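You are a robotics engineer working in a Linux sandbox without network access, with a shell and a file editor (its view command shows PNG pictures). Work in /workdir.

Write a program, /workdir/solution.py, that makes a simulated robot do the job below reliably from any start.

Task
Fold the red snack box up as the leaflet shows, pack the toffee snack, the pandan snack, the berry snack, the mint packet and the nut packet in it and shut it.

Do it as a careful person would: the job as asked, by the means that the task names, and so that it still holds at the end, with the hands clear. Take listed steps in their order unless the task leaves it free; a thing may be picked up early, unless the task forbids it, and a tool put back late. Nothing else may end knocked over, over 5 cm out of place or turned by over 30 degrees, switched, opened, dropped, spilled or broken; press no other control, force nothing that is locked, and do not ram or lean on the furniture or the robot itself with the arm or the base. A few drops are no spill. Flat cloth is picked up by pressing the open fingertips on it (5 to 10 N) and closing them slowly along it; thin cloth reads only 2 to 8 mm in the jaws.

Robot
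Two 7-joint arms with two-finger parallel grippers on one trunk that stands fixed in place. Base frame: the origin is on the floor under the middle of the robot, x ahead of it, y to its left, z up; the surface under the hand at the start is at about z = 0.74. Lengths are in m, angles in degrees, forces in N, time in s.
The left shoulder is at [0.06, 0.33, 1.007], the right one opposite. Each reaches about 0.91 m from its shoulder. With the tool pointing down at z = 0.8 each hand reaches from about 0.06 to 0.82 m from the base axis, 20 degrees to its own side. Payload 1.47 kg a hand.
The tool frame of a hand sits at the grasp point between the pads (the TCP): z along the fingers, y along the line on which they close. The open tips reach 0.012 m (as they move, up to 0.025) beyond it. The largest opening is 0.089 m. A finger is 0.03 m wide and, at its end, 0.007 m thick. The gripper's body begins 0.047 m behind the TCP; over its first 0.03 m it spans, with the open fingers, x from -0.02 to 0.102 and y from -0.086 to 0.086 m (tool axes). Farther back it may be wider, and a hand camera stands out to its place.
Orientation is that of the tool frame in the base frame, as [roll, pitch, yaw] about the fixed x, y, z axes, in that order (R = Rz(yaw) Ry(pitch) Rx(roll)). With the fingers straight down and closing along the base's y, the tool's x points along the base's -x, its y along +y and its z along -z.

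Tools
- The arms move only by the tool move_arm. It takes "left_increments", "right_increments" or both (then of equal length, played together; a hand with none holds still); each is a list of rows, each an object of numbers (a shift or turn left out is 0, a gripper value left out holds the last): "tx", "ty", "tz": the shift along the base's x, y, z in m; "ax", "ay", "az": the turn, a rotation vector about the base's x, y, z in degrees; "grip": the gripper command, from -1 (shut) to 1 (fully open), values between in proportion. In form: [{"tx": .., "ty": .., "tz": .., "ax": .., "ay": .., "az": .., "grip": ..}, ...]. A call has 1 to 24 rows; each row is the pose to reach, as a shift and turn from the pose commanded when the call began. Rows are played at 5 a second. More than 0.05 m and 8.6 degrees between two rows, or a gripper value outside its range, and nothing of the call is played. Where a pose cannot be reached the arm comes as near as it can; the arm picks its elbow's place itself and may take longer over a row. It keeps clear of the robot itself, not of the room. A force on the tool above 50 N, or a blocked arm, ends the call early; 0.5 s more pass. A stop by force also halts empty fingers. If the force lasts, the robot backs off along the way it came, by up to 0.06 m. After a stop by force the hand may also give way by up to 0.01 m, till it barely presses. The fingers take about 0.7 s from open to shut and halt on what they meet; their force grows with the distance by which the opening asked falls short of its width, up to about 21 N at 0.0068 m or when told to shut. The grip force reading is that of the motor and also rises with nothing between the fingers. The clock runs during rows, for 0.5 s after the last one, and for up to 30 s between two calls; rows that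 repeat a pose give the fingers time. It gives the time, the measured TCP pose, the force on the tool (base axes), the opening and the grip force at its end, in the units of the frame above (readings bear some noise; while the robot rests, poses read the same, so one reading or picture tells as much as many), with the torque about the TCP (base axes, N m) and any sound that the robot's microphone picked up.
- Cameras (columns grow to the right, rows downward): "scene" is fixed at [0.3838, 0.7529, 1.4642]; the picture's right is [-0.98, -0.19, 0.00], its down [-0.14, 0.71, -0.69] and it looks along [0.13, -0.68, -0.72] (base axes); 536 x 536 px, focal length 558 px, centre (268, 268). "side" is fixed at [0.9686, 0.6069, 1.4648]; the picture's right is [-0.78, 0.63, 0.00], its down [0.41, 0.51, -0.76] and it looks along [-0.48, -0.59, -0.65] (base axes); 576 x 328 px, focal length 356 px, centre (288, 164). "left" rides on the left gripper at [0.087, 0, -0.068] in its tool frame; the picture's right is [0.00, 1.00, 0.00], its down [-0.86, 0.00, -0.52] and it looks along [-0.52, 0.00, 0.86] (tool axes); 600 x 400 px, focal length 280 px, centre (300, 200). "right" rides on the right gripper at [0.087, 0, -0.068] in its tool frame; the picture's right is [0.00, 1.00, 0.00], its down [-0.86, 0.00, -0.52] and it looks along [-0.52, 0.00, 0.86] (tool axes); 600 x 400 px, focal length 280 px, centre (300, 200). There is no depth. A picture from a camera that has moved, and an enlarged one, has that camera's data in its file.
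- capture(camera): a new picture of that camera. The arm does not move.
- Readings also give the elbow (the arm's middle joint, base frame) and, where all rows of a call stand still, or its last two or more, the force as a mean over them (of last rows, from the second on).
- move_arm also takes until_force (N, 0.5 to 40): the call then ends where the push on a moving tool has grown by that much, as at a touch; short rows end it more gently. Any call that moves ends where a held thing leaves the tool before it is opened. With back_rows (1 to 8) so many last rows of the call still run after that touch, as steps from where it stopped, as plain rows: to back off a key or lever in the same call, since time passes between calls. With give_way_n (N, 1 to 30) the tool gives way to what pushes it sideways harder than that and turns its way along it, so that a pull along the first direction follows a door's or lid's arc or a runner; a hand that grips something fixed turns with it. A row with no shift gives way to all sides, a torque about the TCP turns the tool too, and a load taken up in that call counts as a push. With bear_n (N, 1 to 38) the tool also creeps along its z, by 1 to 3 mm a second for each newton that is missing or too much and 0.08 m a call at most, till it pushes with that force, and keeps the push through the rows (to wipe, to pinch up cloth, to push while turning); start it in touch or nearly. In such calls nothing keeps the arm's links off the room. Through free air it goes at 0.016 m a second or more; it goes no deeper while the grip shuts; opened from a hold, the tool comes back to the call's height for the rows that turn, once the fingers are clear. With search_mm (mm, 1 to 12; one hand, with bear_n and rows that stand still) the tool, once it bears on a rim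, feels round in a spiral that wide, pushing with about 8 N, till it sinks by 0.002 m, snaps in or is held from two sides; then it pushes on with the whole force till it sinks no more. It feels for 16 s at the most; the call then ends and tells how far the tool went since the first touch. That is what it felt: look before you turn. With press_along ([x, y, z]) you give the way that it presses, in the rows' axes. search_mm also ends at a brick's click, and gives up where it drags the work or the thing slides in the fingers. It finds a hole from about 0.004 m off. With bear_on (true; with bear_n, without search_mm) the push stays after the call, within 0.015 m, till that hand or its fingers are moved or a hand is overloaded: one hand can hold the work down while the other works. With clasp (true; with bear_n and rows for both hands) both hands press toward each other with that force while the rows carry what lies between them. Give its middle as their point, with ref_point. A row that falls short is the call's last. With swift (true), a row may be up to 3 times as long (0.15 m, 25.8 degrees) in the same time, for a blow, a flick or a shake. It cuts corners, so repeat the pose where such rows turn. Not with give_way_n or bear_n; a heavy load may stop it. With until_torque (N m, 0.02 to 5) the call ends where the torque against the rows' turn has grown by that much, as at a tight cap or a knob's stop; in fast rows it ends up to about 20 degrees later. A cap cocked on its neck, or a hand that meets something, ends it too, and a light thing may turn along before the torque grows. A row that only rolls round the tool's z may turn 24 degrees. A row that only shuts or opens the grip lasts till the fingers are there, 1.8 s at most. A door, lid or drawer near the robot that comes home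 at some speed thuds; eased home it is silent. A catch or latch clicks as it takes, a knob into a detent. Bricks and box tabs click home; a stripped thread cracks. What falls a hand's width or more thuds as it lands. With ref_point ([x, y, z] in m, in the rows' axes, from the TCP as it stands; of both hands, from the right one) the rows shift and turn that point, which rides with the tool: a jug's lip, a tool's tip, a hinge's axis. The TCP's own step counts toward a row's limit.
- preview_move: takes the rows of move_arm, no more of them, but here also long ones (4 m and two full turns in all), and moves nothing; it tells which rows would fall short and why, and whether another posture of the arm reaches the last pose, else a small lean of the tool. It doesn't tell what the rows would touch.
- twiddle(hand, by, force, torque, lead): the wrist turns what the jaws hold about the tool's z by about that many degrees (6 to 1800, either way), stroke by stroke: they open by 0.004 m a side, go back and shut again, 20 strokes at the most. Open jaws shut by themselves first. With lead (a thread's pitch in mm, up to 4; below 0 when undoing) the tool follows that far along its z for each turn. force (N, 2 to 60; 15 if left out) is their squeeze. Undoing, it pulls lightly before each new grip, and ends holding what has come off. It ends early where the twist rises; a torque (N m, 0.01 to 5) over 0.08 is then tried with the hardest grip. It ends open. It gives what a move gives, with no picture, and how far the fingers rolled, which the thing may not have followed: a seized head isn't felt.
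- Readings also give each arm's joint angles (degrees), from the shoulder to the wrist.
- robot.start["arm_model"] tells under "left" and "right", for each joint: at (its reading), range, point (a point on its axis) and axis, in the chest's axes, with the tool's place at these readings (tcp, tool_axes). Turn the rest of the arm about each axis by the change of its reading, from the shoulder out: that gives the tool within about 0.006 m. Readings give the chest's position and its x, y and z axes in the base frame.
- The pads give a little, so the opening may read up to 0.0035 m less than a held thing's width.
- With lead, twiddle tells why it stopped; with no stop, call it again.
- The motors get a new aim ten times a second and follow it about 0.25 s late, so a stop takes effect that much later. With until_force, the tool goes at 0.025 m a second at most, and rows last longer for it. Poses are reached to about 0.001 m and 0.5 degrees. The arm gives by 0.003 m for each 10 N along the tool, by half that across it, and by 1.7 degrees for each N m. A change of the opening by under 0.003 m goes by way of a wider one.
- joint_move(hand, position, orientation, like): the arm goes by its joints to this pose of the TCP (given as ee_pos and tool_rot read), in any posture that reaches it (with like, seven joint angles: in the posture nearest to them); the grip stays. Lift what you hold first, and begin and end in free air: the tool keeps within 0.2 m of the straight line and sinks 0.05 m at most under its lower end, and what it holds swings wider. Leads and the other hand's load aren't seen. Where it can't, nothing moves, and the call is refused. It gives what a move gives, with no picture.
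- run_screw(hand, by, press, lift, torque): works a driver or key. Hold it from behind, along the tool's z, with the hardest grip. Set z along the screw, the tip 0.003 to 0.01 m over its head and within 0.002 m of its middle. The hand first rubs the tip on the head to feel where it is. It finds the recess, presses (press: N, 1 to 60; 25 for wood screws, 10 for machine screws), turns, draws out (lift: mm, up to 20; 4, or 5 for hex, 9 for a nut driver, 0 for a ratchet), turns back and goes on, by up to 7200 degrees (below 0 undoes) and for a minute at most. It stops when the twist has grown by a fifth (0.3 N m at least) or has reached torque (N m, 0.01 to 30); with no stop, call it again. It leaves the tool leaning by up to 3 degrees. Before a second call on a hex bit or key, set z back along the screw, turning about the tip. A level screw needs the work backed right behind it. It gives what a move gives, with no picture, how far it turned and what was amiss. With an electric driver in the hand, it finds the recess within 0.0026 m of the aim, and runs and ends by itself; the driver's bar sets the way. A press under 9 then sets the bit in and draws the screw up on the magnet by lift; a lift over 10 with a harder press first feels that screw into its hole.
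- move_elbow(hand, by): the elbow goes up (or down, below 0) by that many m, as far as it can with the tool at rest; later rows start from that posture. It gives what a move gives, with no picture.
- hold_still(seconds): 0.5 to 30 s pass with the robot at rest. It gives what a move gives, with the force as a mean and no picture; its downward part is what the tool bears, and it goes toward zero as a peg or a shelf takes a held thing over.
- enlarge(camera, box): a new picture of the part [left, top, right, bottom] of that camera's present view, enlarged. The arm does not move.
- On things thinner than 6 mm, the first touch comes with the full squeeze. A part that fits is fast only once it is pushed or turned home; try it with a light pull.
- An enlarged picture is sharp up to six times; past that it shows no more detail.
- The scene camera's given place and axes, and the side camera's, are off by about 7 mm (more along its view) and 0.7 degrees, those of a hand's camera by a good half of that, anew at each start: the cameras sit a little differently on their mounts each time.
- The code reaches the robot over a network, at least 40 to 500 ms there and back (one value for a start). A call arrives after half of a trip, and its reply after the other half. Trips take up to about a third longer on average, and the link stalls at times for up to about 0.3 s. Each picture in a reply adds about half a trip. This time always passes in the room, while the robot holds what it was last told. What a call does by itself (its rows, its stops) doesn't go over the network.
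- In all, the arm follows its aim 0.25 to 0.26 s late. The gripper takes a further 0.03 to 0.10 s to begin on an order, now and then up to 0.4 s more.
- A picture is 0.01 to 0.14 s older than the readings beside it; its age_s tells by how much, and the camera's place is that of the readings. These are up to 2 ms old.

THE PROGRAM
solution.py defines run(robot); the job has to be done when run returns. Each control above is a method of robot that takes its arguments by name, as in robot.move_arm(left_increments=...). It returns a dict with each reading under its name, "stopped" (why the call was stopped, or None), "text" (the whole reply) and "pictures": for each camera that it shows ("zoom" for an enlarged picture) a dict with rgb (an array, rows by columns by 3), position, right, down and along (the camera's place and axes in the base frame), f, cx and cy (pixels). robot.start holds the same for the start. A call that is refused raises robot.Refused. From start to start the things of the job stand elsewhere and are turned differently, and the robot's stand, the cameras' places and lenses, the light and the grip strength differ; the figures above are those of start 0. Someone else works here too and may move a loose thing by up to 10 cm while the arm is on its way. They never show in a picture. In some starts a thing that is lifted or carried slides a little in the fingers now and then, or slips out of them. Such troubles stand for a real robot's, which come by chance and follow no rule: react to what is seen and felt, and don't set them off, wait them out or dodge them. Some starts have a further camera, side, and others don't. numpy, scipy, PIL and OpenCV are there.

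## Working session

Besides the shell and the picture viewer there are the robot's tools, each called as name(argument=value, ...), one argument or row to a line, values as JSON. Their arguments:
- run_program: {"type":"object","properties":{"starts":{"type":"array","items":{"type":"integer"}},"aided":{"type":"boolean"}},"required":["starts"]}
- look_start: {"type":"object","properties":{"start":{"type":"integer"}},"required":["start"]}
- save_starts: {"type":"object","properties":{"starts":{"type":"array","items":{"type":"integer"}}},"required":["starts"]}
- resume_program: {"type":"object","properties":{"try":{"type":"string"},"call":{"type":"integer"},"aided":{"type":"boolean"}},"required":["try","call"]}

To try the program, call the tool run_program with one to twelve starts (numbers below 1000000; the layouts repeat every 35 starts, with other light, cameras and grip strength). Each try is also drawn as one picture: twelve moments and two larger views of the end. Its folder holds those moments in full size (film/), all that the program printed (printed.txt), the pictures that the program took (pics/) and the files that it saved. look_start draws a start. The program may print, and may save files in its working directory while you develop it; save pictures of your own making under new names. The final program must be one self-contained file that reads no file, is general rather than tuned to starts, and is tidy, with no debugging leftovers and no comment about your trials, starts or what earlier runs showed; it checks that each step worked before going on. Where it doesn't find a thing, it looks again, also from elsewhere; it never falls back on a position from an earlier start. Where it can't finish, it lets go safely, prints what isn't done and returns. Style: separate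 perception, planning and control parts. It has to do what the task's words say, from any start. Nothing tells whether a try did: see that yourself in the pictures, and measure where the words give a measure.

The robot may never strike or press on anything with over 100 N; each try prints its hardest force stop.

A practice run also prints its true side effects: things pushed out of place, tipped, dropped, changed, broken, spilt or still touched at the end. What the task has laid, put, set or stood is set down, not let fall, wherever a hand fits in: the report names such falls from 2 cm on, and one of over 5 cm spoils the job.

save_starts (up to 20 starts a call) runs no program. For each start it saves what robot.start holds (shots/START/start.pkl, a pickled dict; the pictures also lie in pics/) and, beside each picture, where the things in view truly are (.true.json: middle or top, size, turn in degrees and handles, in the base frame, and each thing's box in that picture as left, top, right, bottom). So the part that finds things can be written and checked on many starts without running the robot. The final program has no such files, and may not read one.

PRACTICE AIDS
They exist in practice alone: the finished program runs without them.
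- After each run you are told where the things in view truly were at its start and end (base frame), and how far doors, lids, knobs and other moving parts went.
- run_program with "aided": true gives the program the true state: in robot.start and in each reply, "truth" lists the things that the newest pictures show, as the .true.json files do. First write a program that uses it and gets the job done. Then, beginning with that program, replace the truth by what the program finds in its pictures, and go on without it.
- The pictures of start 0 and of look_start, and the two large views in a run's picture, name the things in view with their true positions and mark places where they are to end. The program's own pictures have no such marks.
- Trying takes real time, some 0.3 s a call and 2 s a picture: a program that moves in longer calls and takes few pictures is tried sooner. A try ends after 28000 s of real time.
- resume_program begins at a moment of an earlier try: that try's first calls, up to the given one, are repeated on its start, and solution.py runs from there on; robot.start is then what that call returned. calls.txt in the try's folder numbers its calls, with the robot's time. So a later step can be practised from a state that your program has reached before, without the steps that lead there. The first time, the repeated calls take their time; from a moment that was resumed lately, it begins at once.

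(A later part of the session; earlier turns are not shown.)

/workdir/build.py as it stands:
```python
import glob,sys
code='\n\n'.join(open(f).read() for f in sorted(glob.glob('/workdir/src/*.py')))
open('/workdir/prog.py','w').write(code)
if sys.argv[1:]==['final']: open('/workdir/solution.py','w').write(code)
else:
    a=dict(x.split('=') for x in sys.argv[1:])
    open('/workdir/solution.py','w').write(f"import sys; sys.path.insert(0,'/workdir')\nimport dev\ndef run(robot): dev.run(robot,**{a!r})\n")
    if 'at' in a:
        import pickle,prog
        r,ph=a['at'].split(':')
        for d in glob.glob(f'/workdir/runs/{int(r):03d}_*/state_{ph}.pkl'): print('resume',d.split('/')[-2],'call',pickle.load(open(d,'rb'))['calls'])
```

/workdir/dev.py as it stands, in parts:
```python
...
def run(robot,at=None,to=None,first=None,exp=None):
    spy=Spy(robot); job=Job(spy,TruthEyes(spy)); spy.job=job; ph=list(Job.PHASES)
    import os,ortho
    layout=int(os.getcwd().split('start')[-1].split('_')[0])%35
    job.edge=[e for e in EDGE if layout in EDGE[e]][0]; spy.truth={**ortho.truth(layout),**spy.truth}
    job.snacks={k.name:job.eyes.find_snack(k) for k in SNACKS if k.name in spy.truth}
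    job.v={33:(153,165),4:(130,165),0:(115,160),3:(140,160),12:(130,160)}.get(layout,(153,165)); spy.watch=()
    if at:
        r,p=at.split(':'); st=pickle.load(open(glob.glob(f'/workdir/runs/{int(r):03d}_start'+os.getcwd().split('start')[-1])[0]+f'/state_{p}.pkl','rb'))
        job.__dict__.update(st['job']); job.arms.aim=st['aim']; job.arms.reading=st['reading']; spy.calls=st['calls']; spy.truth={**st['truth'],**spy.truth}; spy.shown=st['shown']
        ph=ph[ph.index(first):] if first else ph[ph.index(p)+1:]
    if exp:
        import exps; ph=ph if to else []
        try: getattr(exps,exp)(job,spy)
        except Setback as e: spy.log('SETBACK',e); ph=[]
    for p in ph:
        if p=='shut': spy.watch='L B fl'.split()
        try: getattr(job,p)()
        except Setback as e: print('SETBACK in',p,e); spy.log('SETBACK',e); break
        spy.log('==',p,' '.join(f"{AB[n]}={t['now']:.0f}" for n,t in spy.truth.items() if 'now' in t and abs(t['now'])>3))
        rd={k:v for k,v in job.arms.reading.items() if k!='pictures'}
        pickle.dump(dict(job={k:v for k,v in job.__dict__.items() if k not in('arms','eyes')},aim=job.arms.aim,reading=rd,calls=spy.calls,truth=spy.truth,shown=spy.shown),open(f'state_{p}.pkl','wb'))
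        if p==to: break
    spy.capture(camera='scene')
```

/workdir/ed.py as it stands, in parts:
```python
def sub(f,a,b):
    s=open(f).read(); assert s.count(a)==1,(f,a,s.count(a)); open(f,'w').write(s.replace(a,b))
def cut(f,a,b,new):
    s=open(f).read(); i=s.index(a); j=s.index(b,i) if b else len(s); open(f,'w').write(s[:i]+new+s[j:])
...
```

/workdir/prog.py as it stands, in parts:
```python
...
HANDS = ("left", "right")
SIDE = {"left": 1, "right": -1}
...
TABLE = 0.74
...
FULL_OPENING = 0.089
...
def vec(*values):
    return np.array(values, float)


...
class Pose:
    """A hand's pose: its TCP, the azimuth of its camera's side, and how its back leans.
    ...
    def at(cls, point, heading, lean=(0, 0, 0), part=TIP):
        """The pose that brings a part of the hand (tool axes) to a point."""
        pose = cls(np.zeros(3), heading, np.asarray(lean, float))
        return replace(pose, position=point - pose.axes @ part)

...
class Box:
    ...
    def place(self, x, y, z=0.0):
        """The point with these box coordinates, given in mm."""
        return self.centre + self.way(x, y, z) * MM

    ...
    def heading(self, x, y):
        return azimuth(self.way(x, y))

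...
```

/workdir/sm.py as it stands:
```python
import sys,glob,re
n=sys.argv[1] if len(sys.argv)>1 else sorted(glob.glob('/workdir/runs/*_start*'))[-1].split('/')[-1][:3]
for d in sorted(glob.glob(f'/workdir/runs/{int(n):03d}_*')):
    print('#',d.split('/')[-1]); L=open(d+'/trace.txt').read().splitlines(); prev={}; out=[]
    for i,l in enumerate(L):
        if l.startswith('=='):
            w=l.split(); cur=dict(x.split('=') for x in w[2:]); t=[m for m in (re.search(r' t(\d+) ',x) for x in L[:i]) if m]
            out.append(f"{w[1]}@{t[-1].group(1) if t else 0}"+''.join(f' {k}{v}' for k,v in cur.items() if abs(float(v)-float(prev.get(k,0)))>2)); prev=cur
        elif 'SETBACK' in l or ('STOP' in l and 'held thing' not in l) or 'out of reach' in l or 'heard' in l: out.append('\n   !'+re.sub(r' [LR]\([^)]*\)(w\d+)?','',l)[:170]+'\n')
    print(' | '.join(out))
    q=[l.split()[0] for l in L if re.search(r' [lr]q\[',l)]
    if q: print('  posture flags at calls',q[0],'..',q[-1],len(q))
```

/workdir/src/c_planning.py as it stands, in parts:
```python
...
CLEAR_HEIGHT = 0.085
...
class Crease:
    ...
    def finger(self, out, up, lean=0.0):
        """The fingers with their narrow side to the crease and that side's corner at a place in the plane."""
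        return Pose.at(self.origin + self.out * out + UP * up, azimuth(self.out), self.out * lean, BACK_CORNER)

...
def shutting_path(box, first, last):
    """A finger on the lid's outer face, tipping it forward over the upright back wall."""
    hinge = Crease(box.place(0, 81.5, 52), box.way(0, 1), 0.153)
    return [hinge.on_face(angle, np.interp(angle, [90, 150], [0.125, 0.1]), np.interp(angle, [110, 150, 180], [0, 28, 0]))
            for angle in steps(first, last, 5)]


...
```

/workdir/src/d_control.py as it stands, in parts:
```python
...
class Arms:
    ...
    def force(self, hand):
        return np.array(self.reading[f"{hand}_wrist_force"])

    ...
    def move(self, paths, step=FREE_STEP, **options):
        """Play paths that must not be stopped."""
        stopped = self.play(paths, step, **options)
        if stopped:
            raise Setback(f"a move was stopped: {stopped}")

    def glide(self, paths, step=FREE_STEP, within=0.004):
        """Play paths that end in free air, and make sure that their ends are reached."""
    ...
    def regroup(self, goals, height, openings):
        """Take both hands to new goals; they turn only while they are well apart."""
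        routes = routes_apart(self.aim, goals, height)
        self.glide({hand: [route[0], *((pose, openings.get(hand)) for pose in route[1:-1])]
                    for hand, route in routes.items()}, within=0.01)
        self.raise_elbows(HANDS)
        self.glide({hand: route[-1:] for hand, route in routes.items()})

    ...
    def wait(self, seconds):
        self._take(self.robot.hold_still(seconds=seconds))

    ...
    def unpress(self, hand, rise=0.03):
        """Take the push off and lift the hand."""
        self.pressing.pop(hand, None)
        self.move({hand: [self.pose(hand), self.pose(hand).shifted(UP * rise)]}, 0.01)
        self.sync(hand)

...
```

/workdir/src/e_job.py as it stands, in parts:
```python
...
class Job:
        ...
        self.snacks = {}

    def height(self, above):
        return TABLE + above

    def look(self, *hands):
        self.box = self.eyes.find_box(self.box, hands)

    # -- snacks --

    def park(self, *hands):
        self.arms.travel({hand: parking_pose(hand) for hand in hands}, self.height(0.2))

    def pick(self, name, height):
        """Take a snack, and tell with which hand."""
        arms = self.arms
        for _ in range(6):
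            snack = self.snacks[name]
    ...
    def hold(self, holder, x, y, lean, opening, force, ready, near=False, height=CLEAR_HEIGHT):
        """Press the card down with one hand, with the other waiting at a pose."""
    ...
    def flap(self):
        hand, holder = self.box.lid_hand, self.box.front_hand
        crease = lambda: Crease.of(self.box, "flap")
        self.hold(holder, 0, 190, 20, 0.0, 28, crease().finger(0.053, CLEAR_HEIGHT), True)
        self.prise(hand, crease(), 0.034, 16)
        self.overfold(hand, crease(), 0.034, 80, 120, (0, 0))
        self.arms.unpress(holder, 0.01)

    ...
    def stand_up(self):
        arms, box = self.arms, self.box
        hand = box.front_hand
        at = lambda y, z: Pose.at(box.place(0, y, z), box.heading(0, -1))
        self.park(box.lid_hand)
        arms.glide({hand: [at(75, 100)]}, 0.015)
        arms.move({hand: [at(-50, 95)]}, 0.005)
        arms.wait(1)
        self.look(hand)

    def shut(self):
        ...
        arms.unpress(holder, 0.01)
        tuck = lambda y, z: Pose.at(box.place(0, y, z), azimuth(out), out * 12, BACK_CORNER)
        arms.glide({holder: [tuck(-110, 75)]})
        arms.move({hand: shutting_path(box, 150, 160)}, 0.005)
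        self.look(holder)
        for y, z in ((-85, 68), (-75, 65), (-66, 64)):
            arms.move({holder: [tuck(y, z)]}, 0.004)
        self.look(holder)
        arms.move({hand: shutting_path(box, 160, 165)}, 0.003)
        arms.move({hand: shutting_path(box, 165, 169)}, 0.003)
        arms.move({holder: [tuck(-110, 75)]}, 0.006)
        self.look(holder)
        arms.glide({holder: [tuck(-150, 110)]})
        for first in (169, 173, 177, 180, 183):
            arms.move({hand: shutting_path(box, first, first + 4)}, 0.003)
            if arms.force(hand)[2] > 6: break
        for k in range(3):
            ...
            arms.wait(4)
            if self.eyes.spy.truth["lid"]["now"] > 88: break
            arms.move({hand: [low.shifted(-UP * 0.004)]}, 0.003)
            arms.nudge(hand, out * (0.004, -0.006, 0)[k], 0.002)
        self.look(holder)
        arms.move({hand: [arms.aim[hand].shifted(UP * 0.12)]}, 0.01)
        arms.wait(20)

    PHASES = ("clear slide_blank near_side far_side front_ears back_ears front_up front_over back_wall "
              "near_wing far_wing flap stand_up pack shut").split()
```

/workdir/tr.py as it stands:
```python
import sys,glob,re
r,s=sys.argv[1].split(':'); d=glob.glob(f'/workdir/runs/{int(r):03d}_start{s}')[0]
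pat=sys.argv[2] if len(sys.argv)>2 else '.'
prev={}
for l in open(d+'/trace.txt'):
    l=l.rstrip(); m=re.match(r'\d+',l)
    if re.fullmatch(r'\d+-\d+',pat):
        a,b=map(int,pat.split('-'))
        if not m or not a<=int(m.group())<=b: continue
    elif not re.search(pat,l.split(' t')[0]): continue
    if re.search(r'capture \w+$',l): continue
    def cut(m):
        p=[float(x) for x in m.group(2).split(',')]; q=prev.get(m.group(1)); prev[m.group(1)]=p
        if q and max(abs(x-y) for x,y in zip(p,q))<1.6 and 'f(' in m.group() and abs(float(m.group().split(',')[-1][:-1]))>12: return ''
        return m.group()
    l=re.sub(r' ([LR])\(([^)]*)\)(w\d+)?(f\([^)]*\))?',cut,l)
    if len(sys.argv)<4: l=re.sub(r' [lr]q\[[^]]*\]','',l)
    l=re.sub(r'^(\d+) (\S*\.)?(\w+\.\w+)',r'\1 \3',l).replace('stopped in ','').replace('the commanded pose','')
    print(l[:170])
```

```bash
cd /workdir && cat ed.py | head -20; python - <<'E'
from ed import *
open(C,'a').write('''


def inspecting_poses(box):
    """Both hands high over their ends of the box, their cameras looking inwards."""
    return {box.front_hand: Pose.at(box.place(0, -80, 205), box.heading(0, -1)),
            box.lid_hand: Pose.at(box.place(0, 225, 205), box.heading(0, 1))}


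def surveying_pose(hand, x, y):
    """A hand high over its own side of the table, its camera looking straight down."""
    return Pose.at(vec(x, y * SIDE[hand], TABLE + 0.26), 0, vec(-33, 0, 0))
''')
sub(E,'''    # -- snacks --
''','''    def inspect(self):
        self.arms.regroup(inspecting_poses(self.box), self.height(0.205), dict.fromkeys(HANDS, FULL_OPENING))
        self.look(*HANDS)

    def survey(self):
        self.look()
        self.inspect()
        self.arms.regroup({hand: surveying_pose(hand, max(0.5, self.edge + 0.15), 0.36) for hand in HANDS}, self.height(0.26), {})
        self.look(*HANDS)

    # -- snacks --
''')
sub(E,'PHASES = ("clear','PHASES = ("survey clear')
sub(E,'''        self.hold(holder, 0, 190, 20, 0.0, 28, crease().finger(0.053, CLEAR_HEIGHT), True)''','''        self.hold(holder, 0, 190, 20, 0.0, 28, crease().finger(0.053, CLEAR_HEIGHT), height=0.19)''')
sub(E,'''        arms.glide({hand: [at(75, 100)]}, 0.015)''','''        arms.glide({hand: [(at(75, 205), 0.0), at(75, 100)]}, 0.015)''')
cut(E,'        arms.move({hand: shutting_path(box, 160, 165)}, 0.003)','    PHASES = (','''        arms.move({hand: shutting_path(box, 160, 166)}, 0.003)
        arms.move({holder: [tuck(-110, 75)]}, 0.006)
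        self.look(holder)
        arms.glide({holder: [tuck(-150, 110)]})
        for first in (166, 172, 177, 180, 183):
            arms.move({hand: shutting_path(box, first, first + 4)}, 0.003)
            if arms.force(hand)[2] > 6: break
        arms.wait(2)
        arms.unpress(hand, 0.016)
        arms.wait(4)

''')
s=open('dev.py').read()
s=s.replace("try: getattr(job,p)()\n","try:\n            getattr(job,p)()\n            if p not in('survey','clear','front_up'): job.inspect()\n")
s=s.replace("    job.v={33:(153,165),4:(130,165),0:(115,160),3:(140,160),12:(130,160)}.get(layout,(153,165)); spy.watch=()\n","")
open('dev.py','w').write(s)
E
grep -n "PHASES" src/e_job.py; python build.py; python -c "import dev"
```

```text
def sub(f,a,b):
    s=open(f).read(); assert s.count(a)==1,(f,a,s.count(a)); open(f,'w').write(s.replace(a,b))
def cut(f,a,b,new):
    s=open(f).read(); i=s.index(a); j=s.index(b,i) if b else len(s); open(f,'w').write(s[:i]+new+s[j:])
A,B,C,D,E=['/workdir/src/'+x for x in('a_common.py','b_perception.py','c_planning.py','d_control.py','e_job.py')]
351:    PHASES = ("survey clear slide_blank near_side far_side front_ears back_ears front_up front_over back_wall "
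```

run_program(
  starts=[5,7,10,13,17,30],
  aided=true,
)

```text
start 5: the program ran to its end; ended at 665 s after 417 calls; force stops 2, the hardest at 50 N; side effects: none; picture: runs/060_start5/film.png
truly, at the start (base frame, m): red snack box middle [0.452, 0.141, 0.741], turned 16.0 degrees; toffee snack middle [0.383, -0.189, 0.749], turned 60.0 degrees; red snack box inside top [0.452, 0.142, 0.743], turned 16.0 degrees; pandan snack middle [0.587, -0.304, 0.749], turned 88.0 degrees; berry snack middle [0.54, -0.102, 0.749], turned 85.0 degrees; mint packet middle [0.603, 0.423, 0.749], turned -1.0 degrees; nut packet middle [0.472, 0.638, 0.75], turned 142.0 degrees; red snack box inner wall middle [0.497, -0.021, 0.741], turned to -0.0 degrees (shut 90.0, open 0.0); red snack box wall top middle [0.489, 0.008, 0.741], turned to -0.0 degrees (shut 90.0, open 0.0); red snack box front wall middle [0.481, 0.037, 0.741], turned to -0.0 degrees (shut 90.0, open 0.0); red snack box right front ear middle [0.595, 0.069, 0.741], turned to -0.0 degrees (shut 90.0, open 0.0); red snack box left front ear middle [0.367, 0.006, 0.741], turned to -0.0 degrees (shut 90.0, open 0.0); red snack box right lid wing middle [0.498, 0.376, 0.741], turned to 0.0 degrees (shut 90.0, open 0.0); red snack box lid middle [0.395, 0.344, 0.741], turned to -0.0 degrees (shut 90.0, open 0.0); red snack box right back ear middle [0.537, 0.276, 0.741], turned to 0.0 degrees (shut 90.0, open 0.0); red snack box lid flap middle [0.369, 0.439, 0.741], turned to 0.0 degrees (shut 90.0, open 0.0)
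truly, at the end (base frame, m): red snack box middle [0.427, -0.018, 0.741], turned -1.0 degrees; toffee snack middle [0.462, -0.01, 0.752], turned 90.0 degrees; red snack box inside top [0.427, -0.016, 0.743], turned -1.0 degrees; berry snack middle [0.462, -0.007, 0.77], turned 90.0 degrees; mint packet middle [0.395, -0.026, 0.77], turned -90.0 degrees; nut packet middle [0.396, 0.017, 0.771], turned 89.0 degrees; red snack box wall top middle [0.426, -0.096, 0.795], turned to 76.4 degrees (shut 90.0, open 0.0); red snack box lid middle [0.428, -0.011, 0.793], turned to 93.4 degrees (shut 90.0, open 0.0); red snack box inner wall middle [0.426, -0.092, 0.77], turned to 102.7 degrees (shut 90.0, open 0.0); red snack box lid flap middle [0.426, -0.088, 0.769], turned to 86.4 degrees (shut 90.0, open 0.0); red snack box front wall middle [0.426, -0.099, 0.768], turned to 89.6 degrees (shut 90.0, open 0.0); red snack box left front ear middle [0.364, -0.095, 0.768], turned to 89.6 degrees (shut 90.0, open 0.0); red snack box right front ear middle [0.488, -0.097, 0.768], turned to 89.6 degrees (shut 90.0, open 0.0); red snack box right lid wing middle [0.512, -0.015, 0.773], turned to 96.5 degrees (shut 90.0, open 0.0); red snack box left lid wing middle [0.342, -0.012, 0.772], turned to 92.9 degrees (shut 90.0, open 0.0); red snack box left side middle [0.336, -0.016, 0.768], turned to 89.7 degrees (shut 90.0, open 0.0)
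truly, parts that move: red snack box inner wall turns from 90 (shut) to 0 (open) degrees: -0 at the start, -0 to 122.9 on the way, 102.7 at the end; red snack box wall top turns from 90 (shut) to 0 (open) degrees: -0 at the start, -0 to 82 on the way, 76.4 at the end; red snack box front wall turns from 90 (shut) to 0 (open) degrees: -0 at the start, -0 to 93.3 on the way, 89.6 at the end; red snack box right front ear turns from 90 (shut) to 0 (open) degrees: -0 at the start, -40.3 to 138 on the way, 89.6 at the end; red snack box left front ear turns from 90 (shut) to 0 (open) degrees: -0 at the start, -27.9 to 139.8 on the way, 89.6 at the end; red snack box right lid wing turns from 90 (shut) to 0 (open) degrees: 0 at the start, 0 to 167.2 on the way, 96.5 at the end; red snack box lid turns from 90 (shut) to 0 (open) degrees: -0 at the start, -0.6 to 93.8 on the way, 93.4 at the end; red snack box right back ear turns from 90 (shut) to 0 (open) degrees: 0 at the start, -40.2 to 146.1 on the way, 84 at the end

start 7: the program ran to its end; ended at 752 s after 402 calls; force stops 1, the hardest at 50 N; side effects: none; picture: runs/060_start7/film.png
truly, at the start (base frame, m): red snack box middle [0.616, -0.033, 0.741], turned 22.0 degrees; toffee snack middle [0.462, -0.267, 0.749], turned -96.0 degrees; red snack box inside top [0.615, -0.031, 0.743], turned 22.0 degrees; pandan snack middle [0.539, -0.329, 0.749], turned -85.0 degrees; berry snack middle [0.675, -0.295, 0.749], turned -8.0 degrees; mint packet middle [0.551, 0.412, 0.749], turned -161.0 degrees; nut packet middle [0.709, 0.348, 0.75], turned -79.0 degrees; red snack box left front ear middle [0.547, -0.177, 0.741], turned to -0.0 degrees (shut 90.0, open 0.0); red snack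 box left side middle [0.507, -0.077, 0.741], turned to 0.0 degrees (shut 90.0, open 0.0); red snack box left lid wing middle [0.435, 0.125, 0.741], turned to 0.0 degrees (shut 90.0, open 0.0); red snack box left back ear middle [0.466, 0.022, 0.741], turned to 0.0 degrees (shut 90.0, open 0.0); red snack box lid middle [0.536, 0.163, 0.741], turned to 0.0 degrees (shut 90.0, open 0.0); red snack box lid flap middle [0.499, 0.254, 0.741], turned to 0.0 degrees (shut 90.0, open 0.0); red snack box front wall middle [0.657, -0.133, 0.741], turned to -0.0 degrees (shut 90.0, open 0.0); red snack box wall top middle [0.668, -0.161, 0.741], turned to -0.0 degrees (shut 90.0, open 0.0); red snack box back wall middle [0.575, 0.068, 0.741], turned to -0.0 degrees (shut 90.0, open 0.0)
truly, at the end (base frame, m): red snack box middle [0.482, -0.039, 0.741], turned 0.0 degrees; toffee snack middle [0.517, -0.029, 0.752], turned -90.0 degrees; red snack box inside top [0.482, -0.038, 0.743], turned 0.0 degrees; pandan snack middle [0.449, -0.029, 0.752], turned 90.0 degrees; berry snack middle [0.517, -0.03, 0.77], turned 90.0 degrees; mint packet middle [0.449, -0.052, 0.77], turned 90.0 degrees; nut packet middle [0.449, -0.007, 0.771], turned -90.0 degrees; red snack box wall top middle [0.482, -0.118, 0.795], turned to 78.9 degrees (shut 90.0, open 0.0); red snack box lid middle [0.482, -0.032, 0.794], turned to 92.8 degrees (shut 90.0, open 0.0); red snack box lid flap middle [0.482, -0.11, 0.771], turned to 87.0 degrees (shut 90.0, open 0.0); red snack box inner wall middle [0.482, -0.114, 0.77], turned to 100.2 degrees (shut 90.0, open 0.0); red snack box front wall middle [0.482, -0.121, 0.768], turned to 89.6 degrees (shut 90.0, open 0.0); red snack box left front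 ear middle [0.42, -0.118, 0.768], turned to 89.6 degrees (shut 90.0, open 0.0); red snack box right front ear middle [0.544, -0.118, 0.768], turned to 89.6 degrees (shut 90.0, open 0.0); red snack box right lid wing middle [0.566, -0.035, 0.774], turned to 97.1 degrees (shut 90.0, open 0.0); red snack box left lid wing middle [0.396, -0.036, 0.773], turned to 93.4 degrees (shut 90.0, open 0.0)
truly, parts that move: red snack box left front ear turns from 90 (shut) to 0 (open) degrees: -0 at the start, -28.6 to 140.7 on the way, 89.6 at the end; red snack box left side turns from 90 (shut) to 0 (open) degrees: 0 at the start, 0 to 147.1 on the way, 89.6 at the end; red snack box left lid wing turns from 90 (shut) to 0 (open) degrees: 0 at the start, 0 to 160.3 on the way, 93.4 at the end; red snack box left back ear turns from 90 (shut) to 0 (open) degrees: 0 at the start, -28.6 to 146.1 on the way, 84.3 at the end; red snack box lid turns from 90 (shut) to 0 (open) degrees: 0 at the start, -0.2 to 93 on the way, 92.8 at the end; red snack box lid flap turns from 90 (shut) to 0 (open) degrees: 0 at the start, 0 to 127.5 on the way, 87 at the end; red snack box front wall turns from 90 (shut) to 0 (open) degrees: -0 at the start, -0 to 93.1 on the way, 89.6 at the end; red snack box wall top turns from 90 (shut) to 0 (open) degrees: -0 at the start, -0 to 81 on the way, 78.9 at the end

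start 10: the program ran to its end; ended at 627 s after 386 calls; force stops 1, the hardest at 50 N; side effects: gift toffee on the floor; picture: runs/060_start10/film.png
truly, at the start (base frame, m): red snack box middle [0.556, 0.188, 0.741], turned 176.0 degrees; toffee snack middle [0.657, -0.401, 0.749], turned -41.0 degrees; red snack box inside top [0.556, 0.187, 0.743], turned 176.0 degrees; pandan snack middle [0.765, -0.232, 0.749], turned -178.0 degrees; berry snack middle [0.56, -0.247, 0.749], turned -145.0 degrees; mint packet middle [0.581, 0.447, 0.749], turned 30.0 degrees; nut packet middle [0.489, 0.46, 0.75], turned 53.0 degrees; red snack box lid flap middle [0.535, -0.12, 0.741], turned to 0.0 degrees (shut 90.0, open 0.0); red snack box right lid wing middle [0.434, -0.018, 0.741], turned to 0.0 degrees (shut 90.0, open 0.0); red snack box lid middle [0.542, -0.022, 0.741], turned to 0.0 degrees (shut 90.0, open 0.0); red snack box right side middle [0.438, 0.197, 0.741], turned to 0.0 degrees (shut 90.0, open 0.0); red snack box right front ear middle [0.446, 0.304, 0.741], turned to -0.0 degrees (shut 90.0, open 0.0); red snack box right back ear middle [0.431, 0.089, 0.741], turned to 0.0 degrees (shut 90.0, open 0.0); red snack box left lid wing middle [0.649, -0.033, 0.741], turned to 0.0 degrees (shut 90.0, open 0.0); red snack box back wall middle [0.549, 0.08, 0.741], turned to -0.0 degrees (shut 90.0, open 0.0); red snack box front wall middle [0.563, 0.297, 0.741], turned to -0.0 degrees (shut 90.0, open 0.0)
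truly, at the end (base frame, m): red snack box middle [0.257, 0.307, 0.089], turned -5.0 degrees; toffee snack middle [0.169, 0.25, 0.009], turned -141.0 degrees; red snack box inside top [0.257, 0.305, 0.088], turned -5.0 degrees; pandan snack middle [0.446, 0.143, 0.749], turned -92.0 degrees; berry snack middle [0.512, 0.145, 0.749], turned -101.0 degrees; mint packet middle [0.447, 0.165, 0.767], turned -92.0 degrees; nut packet middle [0.442, 0.122, 0.768], turned -93.0 degrees
truly, parts that move: red snack box lid flap turns from 90 (shut) to 0 (open) degrees: 0 at the start, 0 to 128.6 on the way, 73.6 at the end; red snack box right lid wing turns from 90 (shut) to 0 (open) degrees: 0 at the start, 0 to 160.4 on the way, 93.1 at the end; red snack box lid turns from 90 (shut) to 0 (open) degrees: 0 at the start, -0.9 to 0.4 on the way, -0.9 at the end; red snack box right side turns from 90 (shut) to 0 (open) degrees: 0 at the start, 0 to 146.8 on the way, 88.7 at the end; red snack box right front ear turns from 90 (shut) to 0 (open) degrees: -0 at the start, -27.9 to 137.1 on the way, 89.6 at the end; red snack box right back ear turns from 90 (shut) to 0 (open) degrees: 0 at the start, -27.9 to 145.9 on the way, 82.8 at the end; red snack box left lid wing turns from 90 (shut) to 0 (open) degrees: 0 at the start, 0 to 165.2 on the way, 95.6 at the end; red snack box back wall turns from 90 (shut) to 0 (open) degrees: -0 at the start, -0.1 to 87.3 on the way, 29.7 at the end
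SETBACK in shut the left hand finds nothing to press on

start 13: the program ran to its end; ended at 690 s after 430 calls; force stops 1, the hardest at 50 N; side effects: none; picture: runs/060_start13/film.png
truly, at the start (base frame, m): red snack box middle [0.636, 0.115, 0.741], turned -26.0 degrees; toffee snack middle [0.514, -0.183, 0.749], turned 92.0 degrees; red snack box inside top [0.637, 0.116, 0.743], turned -26.0 degrees; pandan snack middle [0.695, -0.314, 0.749], turned 5.0 degrees; berry snack middle [0.733, -0.163, 0.749], turned 3.0 degrees; mint packet middle [0.649, 0.554, 0.749], turned -35.0 degrees; nut packet middle [0.483, 0.485, 0.75], turned -103.0 degrees; red snack box left side middle [0.53, 0.166, 0.741], turned to 0.0 degrees (shut 90.0, open 0.0); red snack box left back ear middle [0.577, 0.263, 0.741], turned to 0.0 degrees (shut 90.0, open 0.0); red snack box left front ear middle [0.483, 0.07, 0.741], turned to -0.0 degrees (shut 90.0, open 0.0); red snack box inner wall middle [0.563, -0.036, 0.741], turned to -0.0 degrees (shut 90.0, open 0.0); red snack box left lid wing middle [0.633, 0.355, 0.741], turned to 0.0 degrees (shut 90.0, open 0.0); red snack box wall top middle [0.576, -0.01, 0.741], turned to -0.0 degrees (shut 90.0, open 0.0); red snack box back wall middle [0.683, 0.212, 0.741], turned to -0.0 degrees (shut 90.0, open 0.0); red snack box front wall middle [0.589, 0.017, 0.741], turned to -0.0 degrees (shut 90.0, open 0.0); red snack box lid middle [0.728, 0.305, 0.741], turned to 0.0 degrees (shut 90.0, open 0.0)
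truly, at the end (base frame, m): red snack box middle [0.478, -0.024, 0.741], turned -2.0 degrees; red snack box inside top [0.478, -0.023, 0.743], turned -2.0 degrees; berry snack middle [0.515, -0.016, 0.77], turned 89.0 degrees; mint packet middle [0.444, -0.033, 0.77], turned -92.0 degrees; nut packet middle [0.447, 0.012, 0.771], turned 88.0 degrees; red snack box wall top middle [0.476, -0.103, 0.795], turned to 78.1 degrees (shut 90.0, open 0.0); red snack box lid middle [0.479, -0.017, 0.795], turned to 92.1 degrees (shut 90.0, open 0.0); red snack box lid flap middle [0.476, -0.094, 0.773], turned to 87.7 degrees (shut 90.0, open 0.0); red snack box inner wall middle [0.476, -0.099, 0.77], turned to 100.9 degrees (shut 90.0, open 0.0); red snack box front wall middle [0.476, -0.106, 0.768], turned to 89.6 degrees (shut 90.0, open 0.0); red snack box right front ear middle [0.538, -0.105, 0.768], turned to 89.6 degrees (shut 90.0, open 0.0); red snack box left front ear middle [0.413, -0.101, 0.768], turned to 89.6 degrees (shut 90.0, open 0.0); red snack box right lid wing middle [0.563, -0.023, 0.775], turned to 96.4 degrees (shut 90.0, open 0.0); red snack box left lid wing middle [0.393, -0.018, 0.774], turned to 92.6 degrees (shut 90.0, open 0.0); red snack box right side middle [0.57, -0.027, 0.768], turned to 89.5 degrees (shut 90.0, open 0.0); red snack box left side middle [0.387, -0.021, 0.768], turned to 89.5 degrees (shut 90.0, open 0.0)
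truly, parts that move: red snack box left side turns from 90 (shut) to 0 (open) degrees: 0 at the start, 0 to 153.3 on the way, 89.5 at the end; red snack box left back ear turns from 90 (shut) to 0 (open) degrees: 0 at the start, -53 to 147.7 on the way, 84.2 at the end; red snack box left front ear turns from 90 (shut) to 0 (open) degrees: -0 at the start, -53 to 138.7 on the way, 89.6 at the end; red snack box inner wall turns from 90 (shut) to 0 (open) degrees: -0 at the start, -0 to 123.2 on the way, 100.9 at the end; red snack box left lid wing turns from 90 (shut) to 0 (open) degrees: 0 at the start, 0 to 159.8 on the way, 92.6 at the end; red snack box wall top turns from 90 (shut) to 0 (open) degrees: -0 at the start, -0 to 81.8 on the way, 78.1 at the end; red snack box back wall turns from 90 (shut) to 0 (open) degrees: -0 at the start, -0.1 to 90.5 on the way, 87.6 at the end; red snack box front wall turns from 90 (shut) to 0 (open) degrees: -0 at the start, -0 to 92.9 on the way, 89.6 at the end

start 17: the program ran to its end; ended at 708 s after 439 calls; force stops 1, the hardest at 50 N; side effects: none; picture: runs/060_start17/film.png
truly, at the start (base frame, m): red snack box middle [0.518, -0.028, 0.741], turned 22.0 degrees; toffee snack middle [0.413, -0.392, 0.749], turned 89.0 degrees; red snack box inside top [0.517, -0.026, 0.743], turned 22.0 degrees; pandan snack middle [0.535, -0.305, 0.749], turned -23.0 degrees; berry snack middle [0.681, -0.325, 0.749], turned -176.0 degrees; mint packet middle [0.464, 0.409, 0.749], turned -105.0 degrees; nut packet middle [0.617, 0.252, 0.75], turned -58.0 degrees; red snack box left front ear middle [0.448, -0.172, 0.741], turned to -0.0 degrees (shut 90.0, open 0.0); red snack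 box lid middle [0.439, 0.168, 0.741], turned to 0.0 degrees (shut 90.0, open 0.0); red snack box back wall middle [0.477, 0.073, 0.741], turned to -0.0 degrees (shut 90.0, open 0.0); red snack box left lid wing middle [0.338, 0.131, 0.741], turned to 0.0 degrees (shut 90.0, open 0.0); red snack box left back ear middle [0.368, 0.028, 0.741], turned to 0.0 degrees (shut 90.0, open 0.0); red snack box inner wall middle [0.58, -0.184, 0.741], turned to -0.0 degrees (shut 90.0, open 0.0); red snack box wall top middle [0.569, -0.156, 0.741], turned to -0.0 degrees (shut 90.0, open 0.0); red snack box right lid wing middle [0.538, 0.211, 0.741], turned to 0.0 degrees (shut 90.0, open 0.0); red snack box front wall middle [0.558, -0.129, 0.741], turned to -0.0 degrees (shut 90.0, open 0.0)
truly, at the end (base frame, m): red snack box middle [0.424, -0.043, 0.741], turned 0.0 degrees; toffee snack middle [0.459, -0.031, 0.752], turned -90.0 degrees; red snack box inside top [0.424, -0.041, 0.743], turned 0.0 degrees; pandan snack middle [0.39, -0.034, 0.752], turned 90.0 degrees; berry snack middle [0.458, -0.032, 0.77], turned -90.0 degrees; mint packet middle [0.391, -0.054, 0.77], turned 91.0 degrees; nut packet middle [0.391, -0.009, 0.771], turned -90.0 degrees; red snack box wall top middle [0.423, -0.121, 0.795], turned to 80.1 degrees (shut 90.0, open 0.0); red snack box lid middle [0.424, -0.036, 0.792], turned to 94.2 degrees (shut 90.0, open 0.0); red snack box inner wall middle [0.423, -0.117, 0.77], turned to 99.0 degrees (shut 90.0, open 0.0); red snack box front wall middle [0.423, -0.124, 0.768], turned to 89.6 degrees (shut 90.0, open 0.0); red snack box lid flap middle [0.423, -0.113, 0.767], turned to 85.6 degrees (shut 90.0, open 0.0); red snack box left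 front ear middle [0.361, -0.121, 0.768], turned to 89.6 degrees (shut 90.0, open 0.0); red snack box right front ear middle [0.486, -0.121, 0.768], turned to 89.6 degrees (shut 90.0, open 0.0); red snack box right lid wing middle [0.508, -0.038, 0.771], turned to 96.5 degrees (shut 90.0, open 0.0); red snack box left lid wing middle [0.338, -0.038, 0.771], turned to 92.9 degrees (shut 90.0, open 0.0)
truly, parts that move: red snack box left front ear turns from 90 (shut) to 0 (open) degrees: -0 at the start, -40.8 to 142.2 on the way, 89.6 at the end; red snack box lid turns from 90 (shut) to 0 (open) degrees: 0 at the start, -0.2 to 94.2 on the way, 94.2 at the end; red snack box back wall turns from 90 (shut) to 0 (open) degrees: -0 at the start, -0.2 to 88.8 on the way, 87.8 at the end; red snack box left lid wing turns from 90 (shut) to 0 (open) degrees: 0 at the start, 0 to 160.2 on the way, 92.9 at the end; red snack box left back ear turns from 90 (shut) to 0 (open) degrees: 0 at the start, -40.7 to 147.2 on the way, 84.3 at the end; red snack box inner wall turns from 90 (shut) to 0 (open) degrees: -0 at the start, -0 to 123.5 on the way, 99 at the end; red snack box wall top turns from 90 (shut) to 0 (open) degrees: -0 at the start, -0 to 81.4 on the way, 80.1 at the end; red snack box right lid wing turns from 90 (shut) to 0 (open) degrees: 0 at the start, 0 to 166.4 on the way, 96.5 at the end

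start 30: the program ran to its end; ended at 692 s after 411 calls; force stops 1, the hardest at 50 N; side effects: none; picture: runs/060_start30/film.png
truly, at the start (base frame, m): red snack box middle [0.513, 0.028, 0.741], turned 33.0 degrees; toffee snack middle [0.483, -0.39, 0.749], turned -172.0 degrees; red snack box inside top [0.513, 0.03, 0.743], turned 33.0 degrees; pandan snack middle [0.423, -0.26, 0.749], turned 93.0 degrees; berry snack middle [0.618, -0.264, 0.749], turned -128.0 degrees; mint packet middle [0.568, 0.357, 0.749], turned -155.0 degrees; nut packet middle [0.629, 0.437, 0.75], turned -81.0 degrees; red snack box lid middle [0.4, 0.206, 0.741], turned to 0.0 degrees (shut 90.0, open 0.0); red snack box back wall middle [0.455, 0.12, 0.741], turned to -0.0 degrees (shut 90.0, open 0.0); red snack box right lid wing middle [0.489, 0.267, 0.741], turned to 0.0 degrees (shut 90.0, open 0.0); red snack box left front ear middle [0.472, -0.126, 0.741], turned to -0.0 degrees (shut 90.0, open 0.0); red snack box right back ear middle [0.555, 0.182, 0.741], turned to 0.0 degrees (shut 90.0, open 0.0); red snack box left side middle [0.414, -0.035, 0.741], turned to 0.0 degrees (shut 90.0, open 0.0); red snack box lid flap middle [0.347, 0.289, 0.741], turned to 0.0 degrees (shut 90.0, open 0.0); red snack box left lid wing middle [0.307, 0.152, 0.741], turned to 0.0 degrees (shut 90.0, open 0.0); red snack box left back ear middle [0.356, 0.056, 0.741], turned to 0.0 degrees (shut 90.0, open 0.0)
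truly, at the end (base frame, m): red snack box middle [0.477, -0.018, 0.741], turned 1.0 degrees; toffee snack middle [0.511, -0.006, 0.752], turned -89.0 degrees; red snack box inside top [0.477, -0.016, 0.743], turned 1.0 degrees; pandan snack middle [0.443, -0.009, 0.752], turned 91.0 degrees; berry snack middle [0.51, -0.009, 0.77], turned -89.0 degrees; mint packet middle [0.444, -0.033, 0.77], turned 91.0 degrees; nut packet middle [0.443, 0.011, 0.771], turned 91.0 degrees; red snack box wall top middle [0.478, -0.096, 0.795], turned to 78.2 degrees (shut 90.0, open 0.0); red snack box lid middle [0.477, -0.011, 0.793], turned to 93.4 degrees (shut 90.0, open 0.0); red snack box inner wall middle [0.478, -0.093, 0.77], turned to 100.9 degrees (shut 90.0, open 0.0); red snack box lid flap middle [0.478, -0.088, 0.769], turned to 86.4 degrees (shut 90.0, open 0.0); red snack box front wall middle [0.478, -0.1, 0.768], turned to 89.6 degrees (shut 90.0, open 0.0); red snack box right front ear middle [0.54, -0.095, 0.768], turned to 89.6 degrees (shut 90.0, open 0.0); red snack box left front ear middle [0.416, -0.097, 0.768], turned to 89.6 degrees (shut 90.0, open 0.0); red snack box right lid wing middle [0.561, -0.012, 0.773], turned to 96.6 degrees (shut 90.0, open 0.0); red snack box left lid wing middle [0.391, -0.015, 0.772], turned to 92.6 degrees (shut 90.0, open 0.0)
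truly, parts that move: red snack box lid turns from 90 (shut) to 0 (open) degrees: 0 at the start, -0.5 to 93.6 on the way, 93.4 at the end; red snack box back wall turns from 90 (shut) to 0 (open) degrees: -0 at the start, -0.1 to 89 on the way, 87.7 at the end; red snack box right lid wing turns from 90 (shut) to 0 (open) degrees: 0 at the start, 0 to 166.5 on the way, 96.6 at the end; red snack box left front ear turns from 90 (shut) to 0 (open) degrees: -0 at the start, -37.1 to 140 on the way, 89.6 at the end; red snack box right back ear turns from 90 (shut) to 0 (open) degrees: 0 at the start, -28.3 to 145.4 on the way, 84.3 at the end; red snack box left side turns from 90 (shut) to 0 (open) degrees: 0 at the start, 0 to 149.1 on the way, 89.6 at the end; red snack box lid flap turns from 90 (shut) to 0 (open) degrees: 0 at the start, 0 to 127.2 on the way, 86.4 at the end; red snack box left lid wing turns from 90 (shut) to 0 (open) degrees: 0 at the start, 0 to 159.9 on the way, 92.6 at the end
```

```bash
cd /workdir; python sm.py 60 | cut -c1-900; python tr.py 60:10 '.' | grep -n "== flap" ; python tr.py 60:10 '.' | awk '/== flap/{f=1} f' | head -60 | cut -c1-170
```

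```text
# 060_start10
survey@18 | clear@33 | slide_blank@46 | near_side@94 rs84 rfe-12 rbe-12 | far_side@141 lfe-12 ls84 lbe-12 | front_ears@183 rfe77 lfe79 ls80 | back_ears@228 rbe83 lbe83 | front_up@256 F69 T17 I7 lfe84 | 
   !167 front_over t272f(-0.8,-1.5,3.1)f(-0.9,2.5,3.0) STOP stopped in row 3 (right hand): the force on the tool passed its limit at 50 N (t box[0.477, 0.147, 0.741]178/0 I=1
 | 
   !192 front_over.<genexpr>.press_home t302f(-5.9,18.0,24.7)f(3.2,-10.7,19.4) heard=click, click *click I=100 T=80 rs=89 | heard: click, click | stops so far: 1, the hardest
 | front_over@314 rs89 rfe90 F90 T82 I98 lfe90 ls89 | back_wall@353 B38 | near_wing@401 rw93 | far_wing@448 lw96 | flap@492 fl74 | stand_up@513 | 
   !328 pick.travel.glide t540 | right hand out of reach, approached as far as the arm can: row 15 (row 15: the arm is stretched; short by 0.031 m and 6.0 degrees) | stops so
 | 
   !335 put.travel.glide t548 | right hand out of reach, approached as far as the arm can: row 5 (row 5: the arm is stretched; short by 0.03 m and 0.0 degrees) | stops so far
 | 
   !339 pack.put t554 heard=thud, thud *thud box[0.257, 0.307, 0.089]-5/148 | heard: thud, thud | stops so far: 1, the hardest at 50 N
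 | pack@621 B30 | 
   !SETBACK the left hand finds nothing to press on

  posture flags at calls 37 .. 38 2
# 060_start13

   !8 survey.regroup.glide t12 lq[13,62,-64,24,55,105,55] | left hand out of reach, approached as far as the arm can: row 2 (row 2: the arm is stretched; short by 0.016 m and
 | survey@20 | clear@40 | slide_blank@73 | near_side@124 ls87 lbe-25 lfe-25 | far_side@177 rfe-12 rbe-12 rs84 | front_ears@226 ls84 lfe79 rfe79 rs81 | back_ears@271 lbe83 rbe82 | front_up@300 I7 T8 F73 rfe85 | 
   !196 front_over t315f(-0.1,0.3,2.5) rq[163,-33,-126,120,-38,43,150] STOP stopped in row 2 (left hand): the force on the tool passed its limit at 50 N (th box[0.477, -0.008
 | 
   !207 front_over.<genexpr>.press_home t330f(-1.4,-7.0,22.2)f(-3.3,12.4,28.7) rq[159,-45,-118,116,-56,59,72] heard=click, click *click I=98 T=81 | heard: click, click | stop
 | front_over@342 ls89 lfe90 I97 T82 F90 rfe90 rs89 | back_wall@382 I101 T78 B37 | near_wing@432 lw93 | far_wing@480 rw96 | flap@524 fl75 | stand_up@542 | pack@644 | shut@690 B88 L92 fl88
  posture flags at calls 2 .. 331 146
# 060_start17
survey@21 | clear@46 | slide_blank@85 | near_side@134 lfe-18 lbe-18 ls86 | far_side@183 rfe-14 rbe-14 rs85 | front_ears@226 lfe80 rfe78 rs81 ls81 | back_ears@270 lbe84 rbe83 | front_up@300 I7 T8 F72 rfe85 | 
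   !193 front_over t315f(-0.6,-0.1,2.2) STOP stopped in row 3 (left hand): the force on the tool passed its limit at 50 N (th box[0.421, -0.029, 0.741]0/0 I=102 rs=84 | stops
 | 
   !219 front_over.<genexpr>.press_home t347f(0.9,-9.4,23.5)f(-6.3,20.1,26.6) heard=click, click *click I=100 T=81 | heard: click, click | stops so far: 1, the hardest at 50 
 | front_over@358 lfe90 I98 T81 F90 rfe90 rs89 ls89 | back_wall@395 B38 | near_wing@445 lw93 | far_wing@495 rw97 | flap@537 fl73 | stand_up@558 | pack@660 | shut@708 L94 B88 fl86
  posture flags at calls 2 .. 435 22
# 060_start30
survey@22 | clear@56 | slide_blank@82 | near_side@130 lfe-16 ls85 lbe-16 | far_side@179 rbe-12 rfe-12 rs84 | front_ears@223 lfe79 ls82 rfe79 rs81 | back_ears@265 rbe82 lbe83 | front_up@298 F73 T7 I6 rfe85 | 
   !183 front_over t314f(-1.5,1.4,3.5)f(0.2,0.9,2.6) STOP stopped in row 3 (left hand): the force on the tool passed its limit at 50 N (th box[0.474, -0.009, 0.741]2/0 I=102 
 | 
   !193 front_over.<genexpr>.press_home t328f(-2.6,-1.1,32.9)f(-6.6,13.1,23.0) heard=click, click *click I=99 T=80 ls=89 | heard: click, click | stops so far: 1, the hardest 
 | front_over@341 lfe90 ls89 F90 T81 I98 rfe90 rs89 | back_wall@380 B38 T78 I101 | near_wing@429 lw93 | far_wing@478 rw97 | flap@521 fl73 | stand_up@540 | pack@644 | shut@691 L93 B88 fl86
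  posture flags at calls 2 .. 59 4
# 060_start5
survey@18 | clear@48 | 
   !42 slide_blank t59f(-1.6,-1.2,2.4) STOP stopped in row 20 (left hand): the force on the tool passed its limit at 50 N (t box[0.439, 0.061, 0.742]8/0 | stops so far: 1, th
 | slide_blank@71 | near_side@120 lfe-12 lbe-12 ls84 | far_side@167 rfe-17 rbe-17 rs86 | front_ears@210 rfe78 lfe79 rs82 ls81 | back_ears@255 rbe83 lbe82 | front_up@286 I8 T9 F72 rfe85 | 
   !186 front_over t302f(-1.9,-0.0,5.1)f(-0.2,0.3,2.4) STOP stopped in row 3 (left hand): the force on the tool passed its limit at 50 N (th box[0.425, -0.015, 0.741]-1/0 I=1
 | 
   !196 front_over.<genexpr>.press_home t316f(-3.4,-3.2,37.4)f(-5.7,12.7,28.2) heard=click, click *click I=99 T=81 | heard: click, click | stops so far: 2, the hardest at 50 
 | front_over@327 I99 T80 F90 rfe90 lfe90 rs89 ls89 | back_wall@365 I102 T76 B37 | near_wing@414 lw93 | far_wing@463 rw97 | flap@507 fl72 | stand_up@526 | pack@618 | shut@664 L93 fl86 B88
  posture flags at calls 55 .. 340 10
# 060_start7
survey@21 | clear@40 | slide_blank@74 | near_side@128 lfe-13 ls85 lbe-13 | far_side@183 rfe-14 rbe-14 rs85 | front_ears@230 lfe80 ls82 rfe79 rs82 | back_ears@277 lbe83 rbe82 | front_up@310 lfe86 F74 T7 I6 rfe83 | 
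   !174 front_over t328f(-0.5,-1.1,2.5) STOP stopped in row 3 (left hand): the force on the tool passed its limit at 50 N (th box[0.48, -0.025, 0.741]0/0 I=104 T=33 | stops s
 | 
   !184 front_over.<genexpr>.press_home t343f(4.1,-6.1,12.1)f(-5.8,13.3,24.0) heard=click, click *click I=99 T=81 | heard: click, click | stops so far: 1, the hardest at 50 N
 | front_over@356 lfe90 ls89 F90 T81 I98 rfe90 rs89 | back_wall@398 B38 | near_wing@452 lw94 | far_wing@507 rw97 | flap@556 fl73 | stand_up@578 | pack@694 | shut@750 L93 fl87 B88
  posture flags at calls 2 .. 333 82
252:== flap fl=74 rw=93 rs=89 rfe=90 rbe=84 lw=96 B=37 F=90 T=80 I=99 lfe=90 ls=89 lbe=84
== flap fl=74 rw=93 rs=89 rfe=90 rbe=84 lw=96 B=37 F=90 T=80 I=99 lfe=90 ls=89 lbe=84
300 travel.glide t495 R(-75,579,210.2)w89 | stops so far: 1, the hardest at 50 N
301 travel.glide t496 R(-75,574,212.6)w89 | stops so far: 1, the hardest at 50 N
302 stand_up.glide t500 L(-0,75,99.8) | stops so far: 1, the hardest at 50 N
303 stand_up t506 L(0,-41,94.2) box[0.479, 0.152, 0.741]178/0 | stops so far: 1, the hardest at 50 N
304 stand_up t506 L(1,-51,93.9) | stops so far: 1, the hardest at 50 N
305 stand_up.wait t508 | stops so far: 1, the hardest at 50 N
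308 regroup.glide t511 L(0,-80,218.5)w89 R(2,219,217.1)w89 | stops so far: 1, the hardest at 50 N
309 regroup.glide t512 L(1,-80,218.6)w89 R(2,220,216.8)w89 | stops so far: 1, the hardest at 50 N
310 regroup.glide t513 R(0,226,218.1)w89 | stops so far: 1, the hardest at 50 N
== stand_up fl=74 rw=93 rs=89 rfe=90 rbe=84 lw=96 B=37 F=90 T=80 I=99 lfe=90 ls=89 lbe=84
314 travel.glide t516 L(-107,-266,211.0)w89 R(-80,577,211.9)w89 | stops so far: 1, the hardest at 50 N
316 travel.glide t520 R(196,548,69.1)w60 | stops so far: 1, the hardest at 50 N
318 pick.glide t521 R(194,548,33.8)w60 | stops so far: 1, the hardest at 50 N
319 pick.glide t522 R(199,546,32.6)w60 | stops so far: 1, the hardest at 50 N
320 pack.pick t523 R(200,545,6.7)w60 | stops so far: 1, the hardest at 50 N
321 pick.stay t524 R(199,545,3.2)w38 | stops so far: 1, the hardest at 50 N
322 travel.glide t530 R(37,10,171.7)w38 | stops so far: 1, the hardest at 50 N
323 travel.glide t532 R(37,10,18.8)w38 | stops so far: 1, the hardest at 50 N
324 pack.put t533 R(36,10,7.2)w38 | stops so far: 1, the hardest at 50 N
325 put.stay t534 R(37,10,8.8)w48 | stops so far: 1, the hardest at 50 N
326 put.glide t535 R(36,9,87.5)w48 | stops so far: 1, the hardest at 50 N
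327 pack.put capture right toffee[0.515, 0.14, 0.752]88/0
328 travel.glide t540 R(284,349,210.5)w60 | right hand out of reach, approached as far as the arm can: row 15 (row 15: the arm is stretched; short by 0.031 m and 6.0 degr
329 travel.glide t542 R(297,373,70.7)w60 | stops so far: 1, the hardest at 50 N
331 pick.glide t543 R(296,374,35.5)w60 | stops so far: 1, the hardest at 50 N
332 pick.glide t543 R(299,374,34.1)w60 | stops so far: 1, the hardest at 50 N
333 pack.pick t545 R(299,374,8.5)w60 | stops so far: 1, the hardest at 50 N
334 pick.stay t546 R(299,374,5.4)w38 | stops so far: 1, the hardest at 50 N
335 travel.glide t548 R(299,376,180.5)w38 | right hand out of reach, approached as far as the arm can: row 5 (row 5: the arm is stretched; short by 0.03 m and 0.0 degrees
336 travel.glide t549 R(298,376,125.5)w38 | stops so far: 1, the hardest at 50 N
337 travel.glide t552 R(-32,10,15.9)w38 box[0.337, 0.248, 0.735]175/12 B=30 | stops so far: 1, the hardest at 50 N
338 travel.glide t553 R(-32,10,18.9)w38 box[0.339, 0.247, 0.712]176/44 rbe=83 | stops so far: 1, the hardest at 50 N
339 pack.put t554 R(-32,10,8.7)w38 heard=thud, thud *thud box[0.257, 0.307, 0.089]-5/148 | heard: thud, thud | stops so far: 1, the hardest at 50 N
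340 put.stay t555 R(-32,10,9.8)w48 | stops so far: 1, the hardest at 50 N
341 put.glide t556 R(-35,10,85.9)w48f(0.3,-0.7,-1.4) | stops so far: 1, the hardest at 50 N
342 pack.put capture right toffee[0.169, 0.25, 0.009]-141/180 pandan[0.446, 0.143, 0.749]-92/0
343 travel.glide t562 R(86,428,66.9)w60 | stops so far: 1, the hardest at 50 N
345 pick.glide t563 R(85,429,31.8)w60 | stops so far: 1, the hardest at 50 N
346 pack.pick t564 R(85,429,7.6)w60 | stops so far: 1, the hardest at 50 N
347 pick.stay t566 R(85,429,4.5)w38 | stops so far: 1, the hardest at 50 N
348 travel.glide t571 R(37,10,56.2)w38 | stops so far: 1, the hardest at 50 N
349 travel.glide t572 R(36,10,38.8)w38 | stops so far: 1, the hardest at 50 N
350 pack.put t573 R(36,10,26.4)w38 | stops so far: 1, the hardest at 50 N
351 put.stay t574 R(36,10,27.6)w48f(-1.5,0.8,-0.6) | stops so far: 1, the hardest at 50 N
352 put.glide t575 R(36,11,85.5)w48 | stops so far: 1, the hardest at 50 N
353 pack.put capture right berry[0.512, 0.145, 0.749]-101/0
354 travel.glide t580 R(-77,576,201.3)w48 | stops so far: 1, the hardest at 50 N
355 travel.glide t582 L(91,-298,68.6)w77 | stops so far: 1, the hardest at 50 N
357 pick.glide t583 L(93,-299,35.8)w77 | stops so far: 1, the hardest at 50 N
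358 pack.pick t585 L(92,-299,8.3)w77 | stops so far: 1, the hardest at 50 N
359 pick.stay t586 L(92,-299,2.7)w54 | stops so far: 1, the hardest at 50 N
360 travel.glide t591 L(-33,-13,36.5)w54 | stops so far: 1, the hardest at 50 N
361 pack.put t592 L(-32,-12,25.0)w54 | stops so far: 1, the hardest at 50 N
362 put.stay t593 L(-32,-12,27.1)w65 | stops so far: 1, the hardest at 50 N
363 put.glide t594 L(-32,-15,89.2)w65 | stops so far: 1, the hardest at 50 N
364 pack.put capture left mint[0.447, 0.165, 0.767]-92/0
365 travel.glide t599 L(-1,-310,70.4)w77 box[0.257, 0.307, 0.089]-5/149 | stops so far: 1, the hardest at 50 N
367 pick.glide t600 L(0,-310,34.2)w77 | stops so far: 1, the hardest at 50 N
368 pack.pick t602 L(-1,-309,10.0)w77 | stops so far: 1, the hardest at 50 N
```

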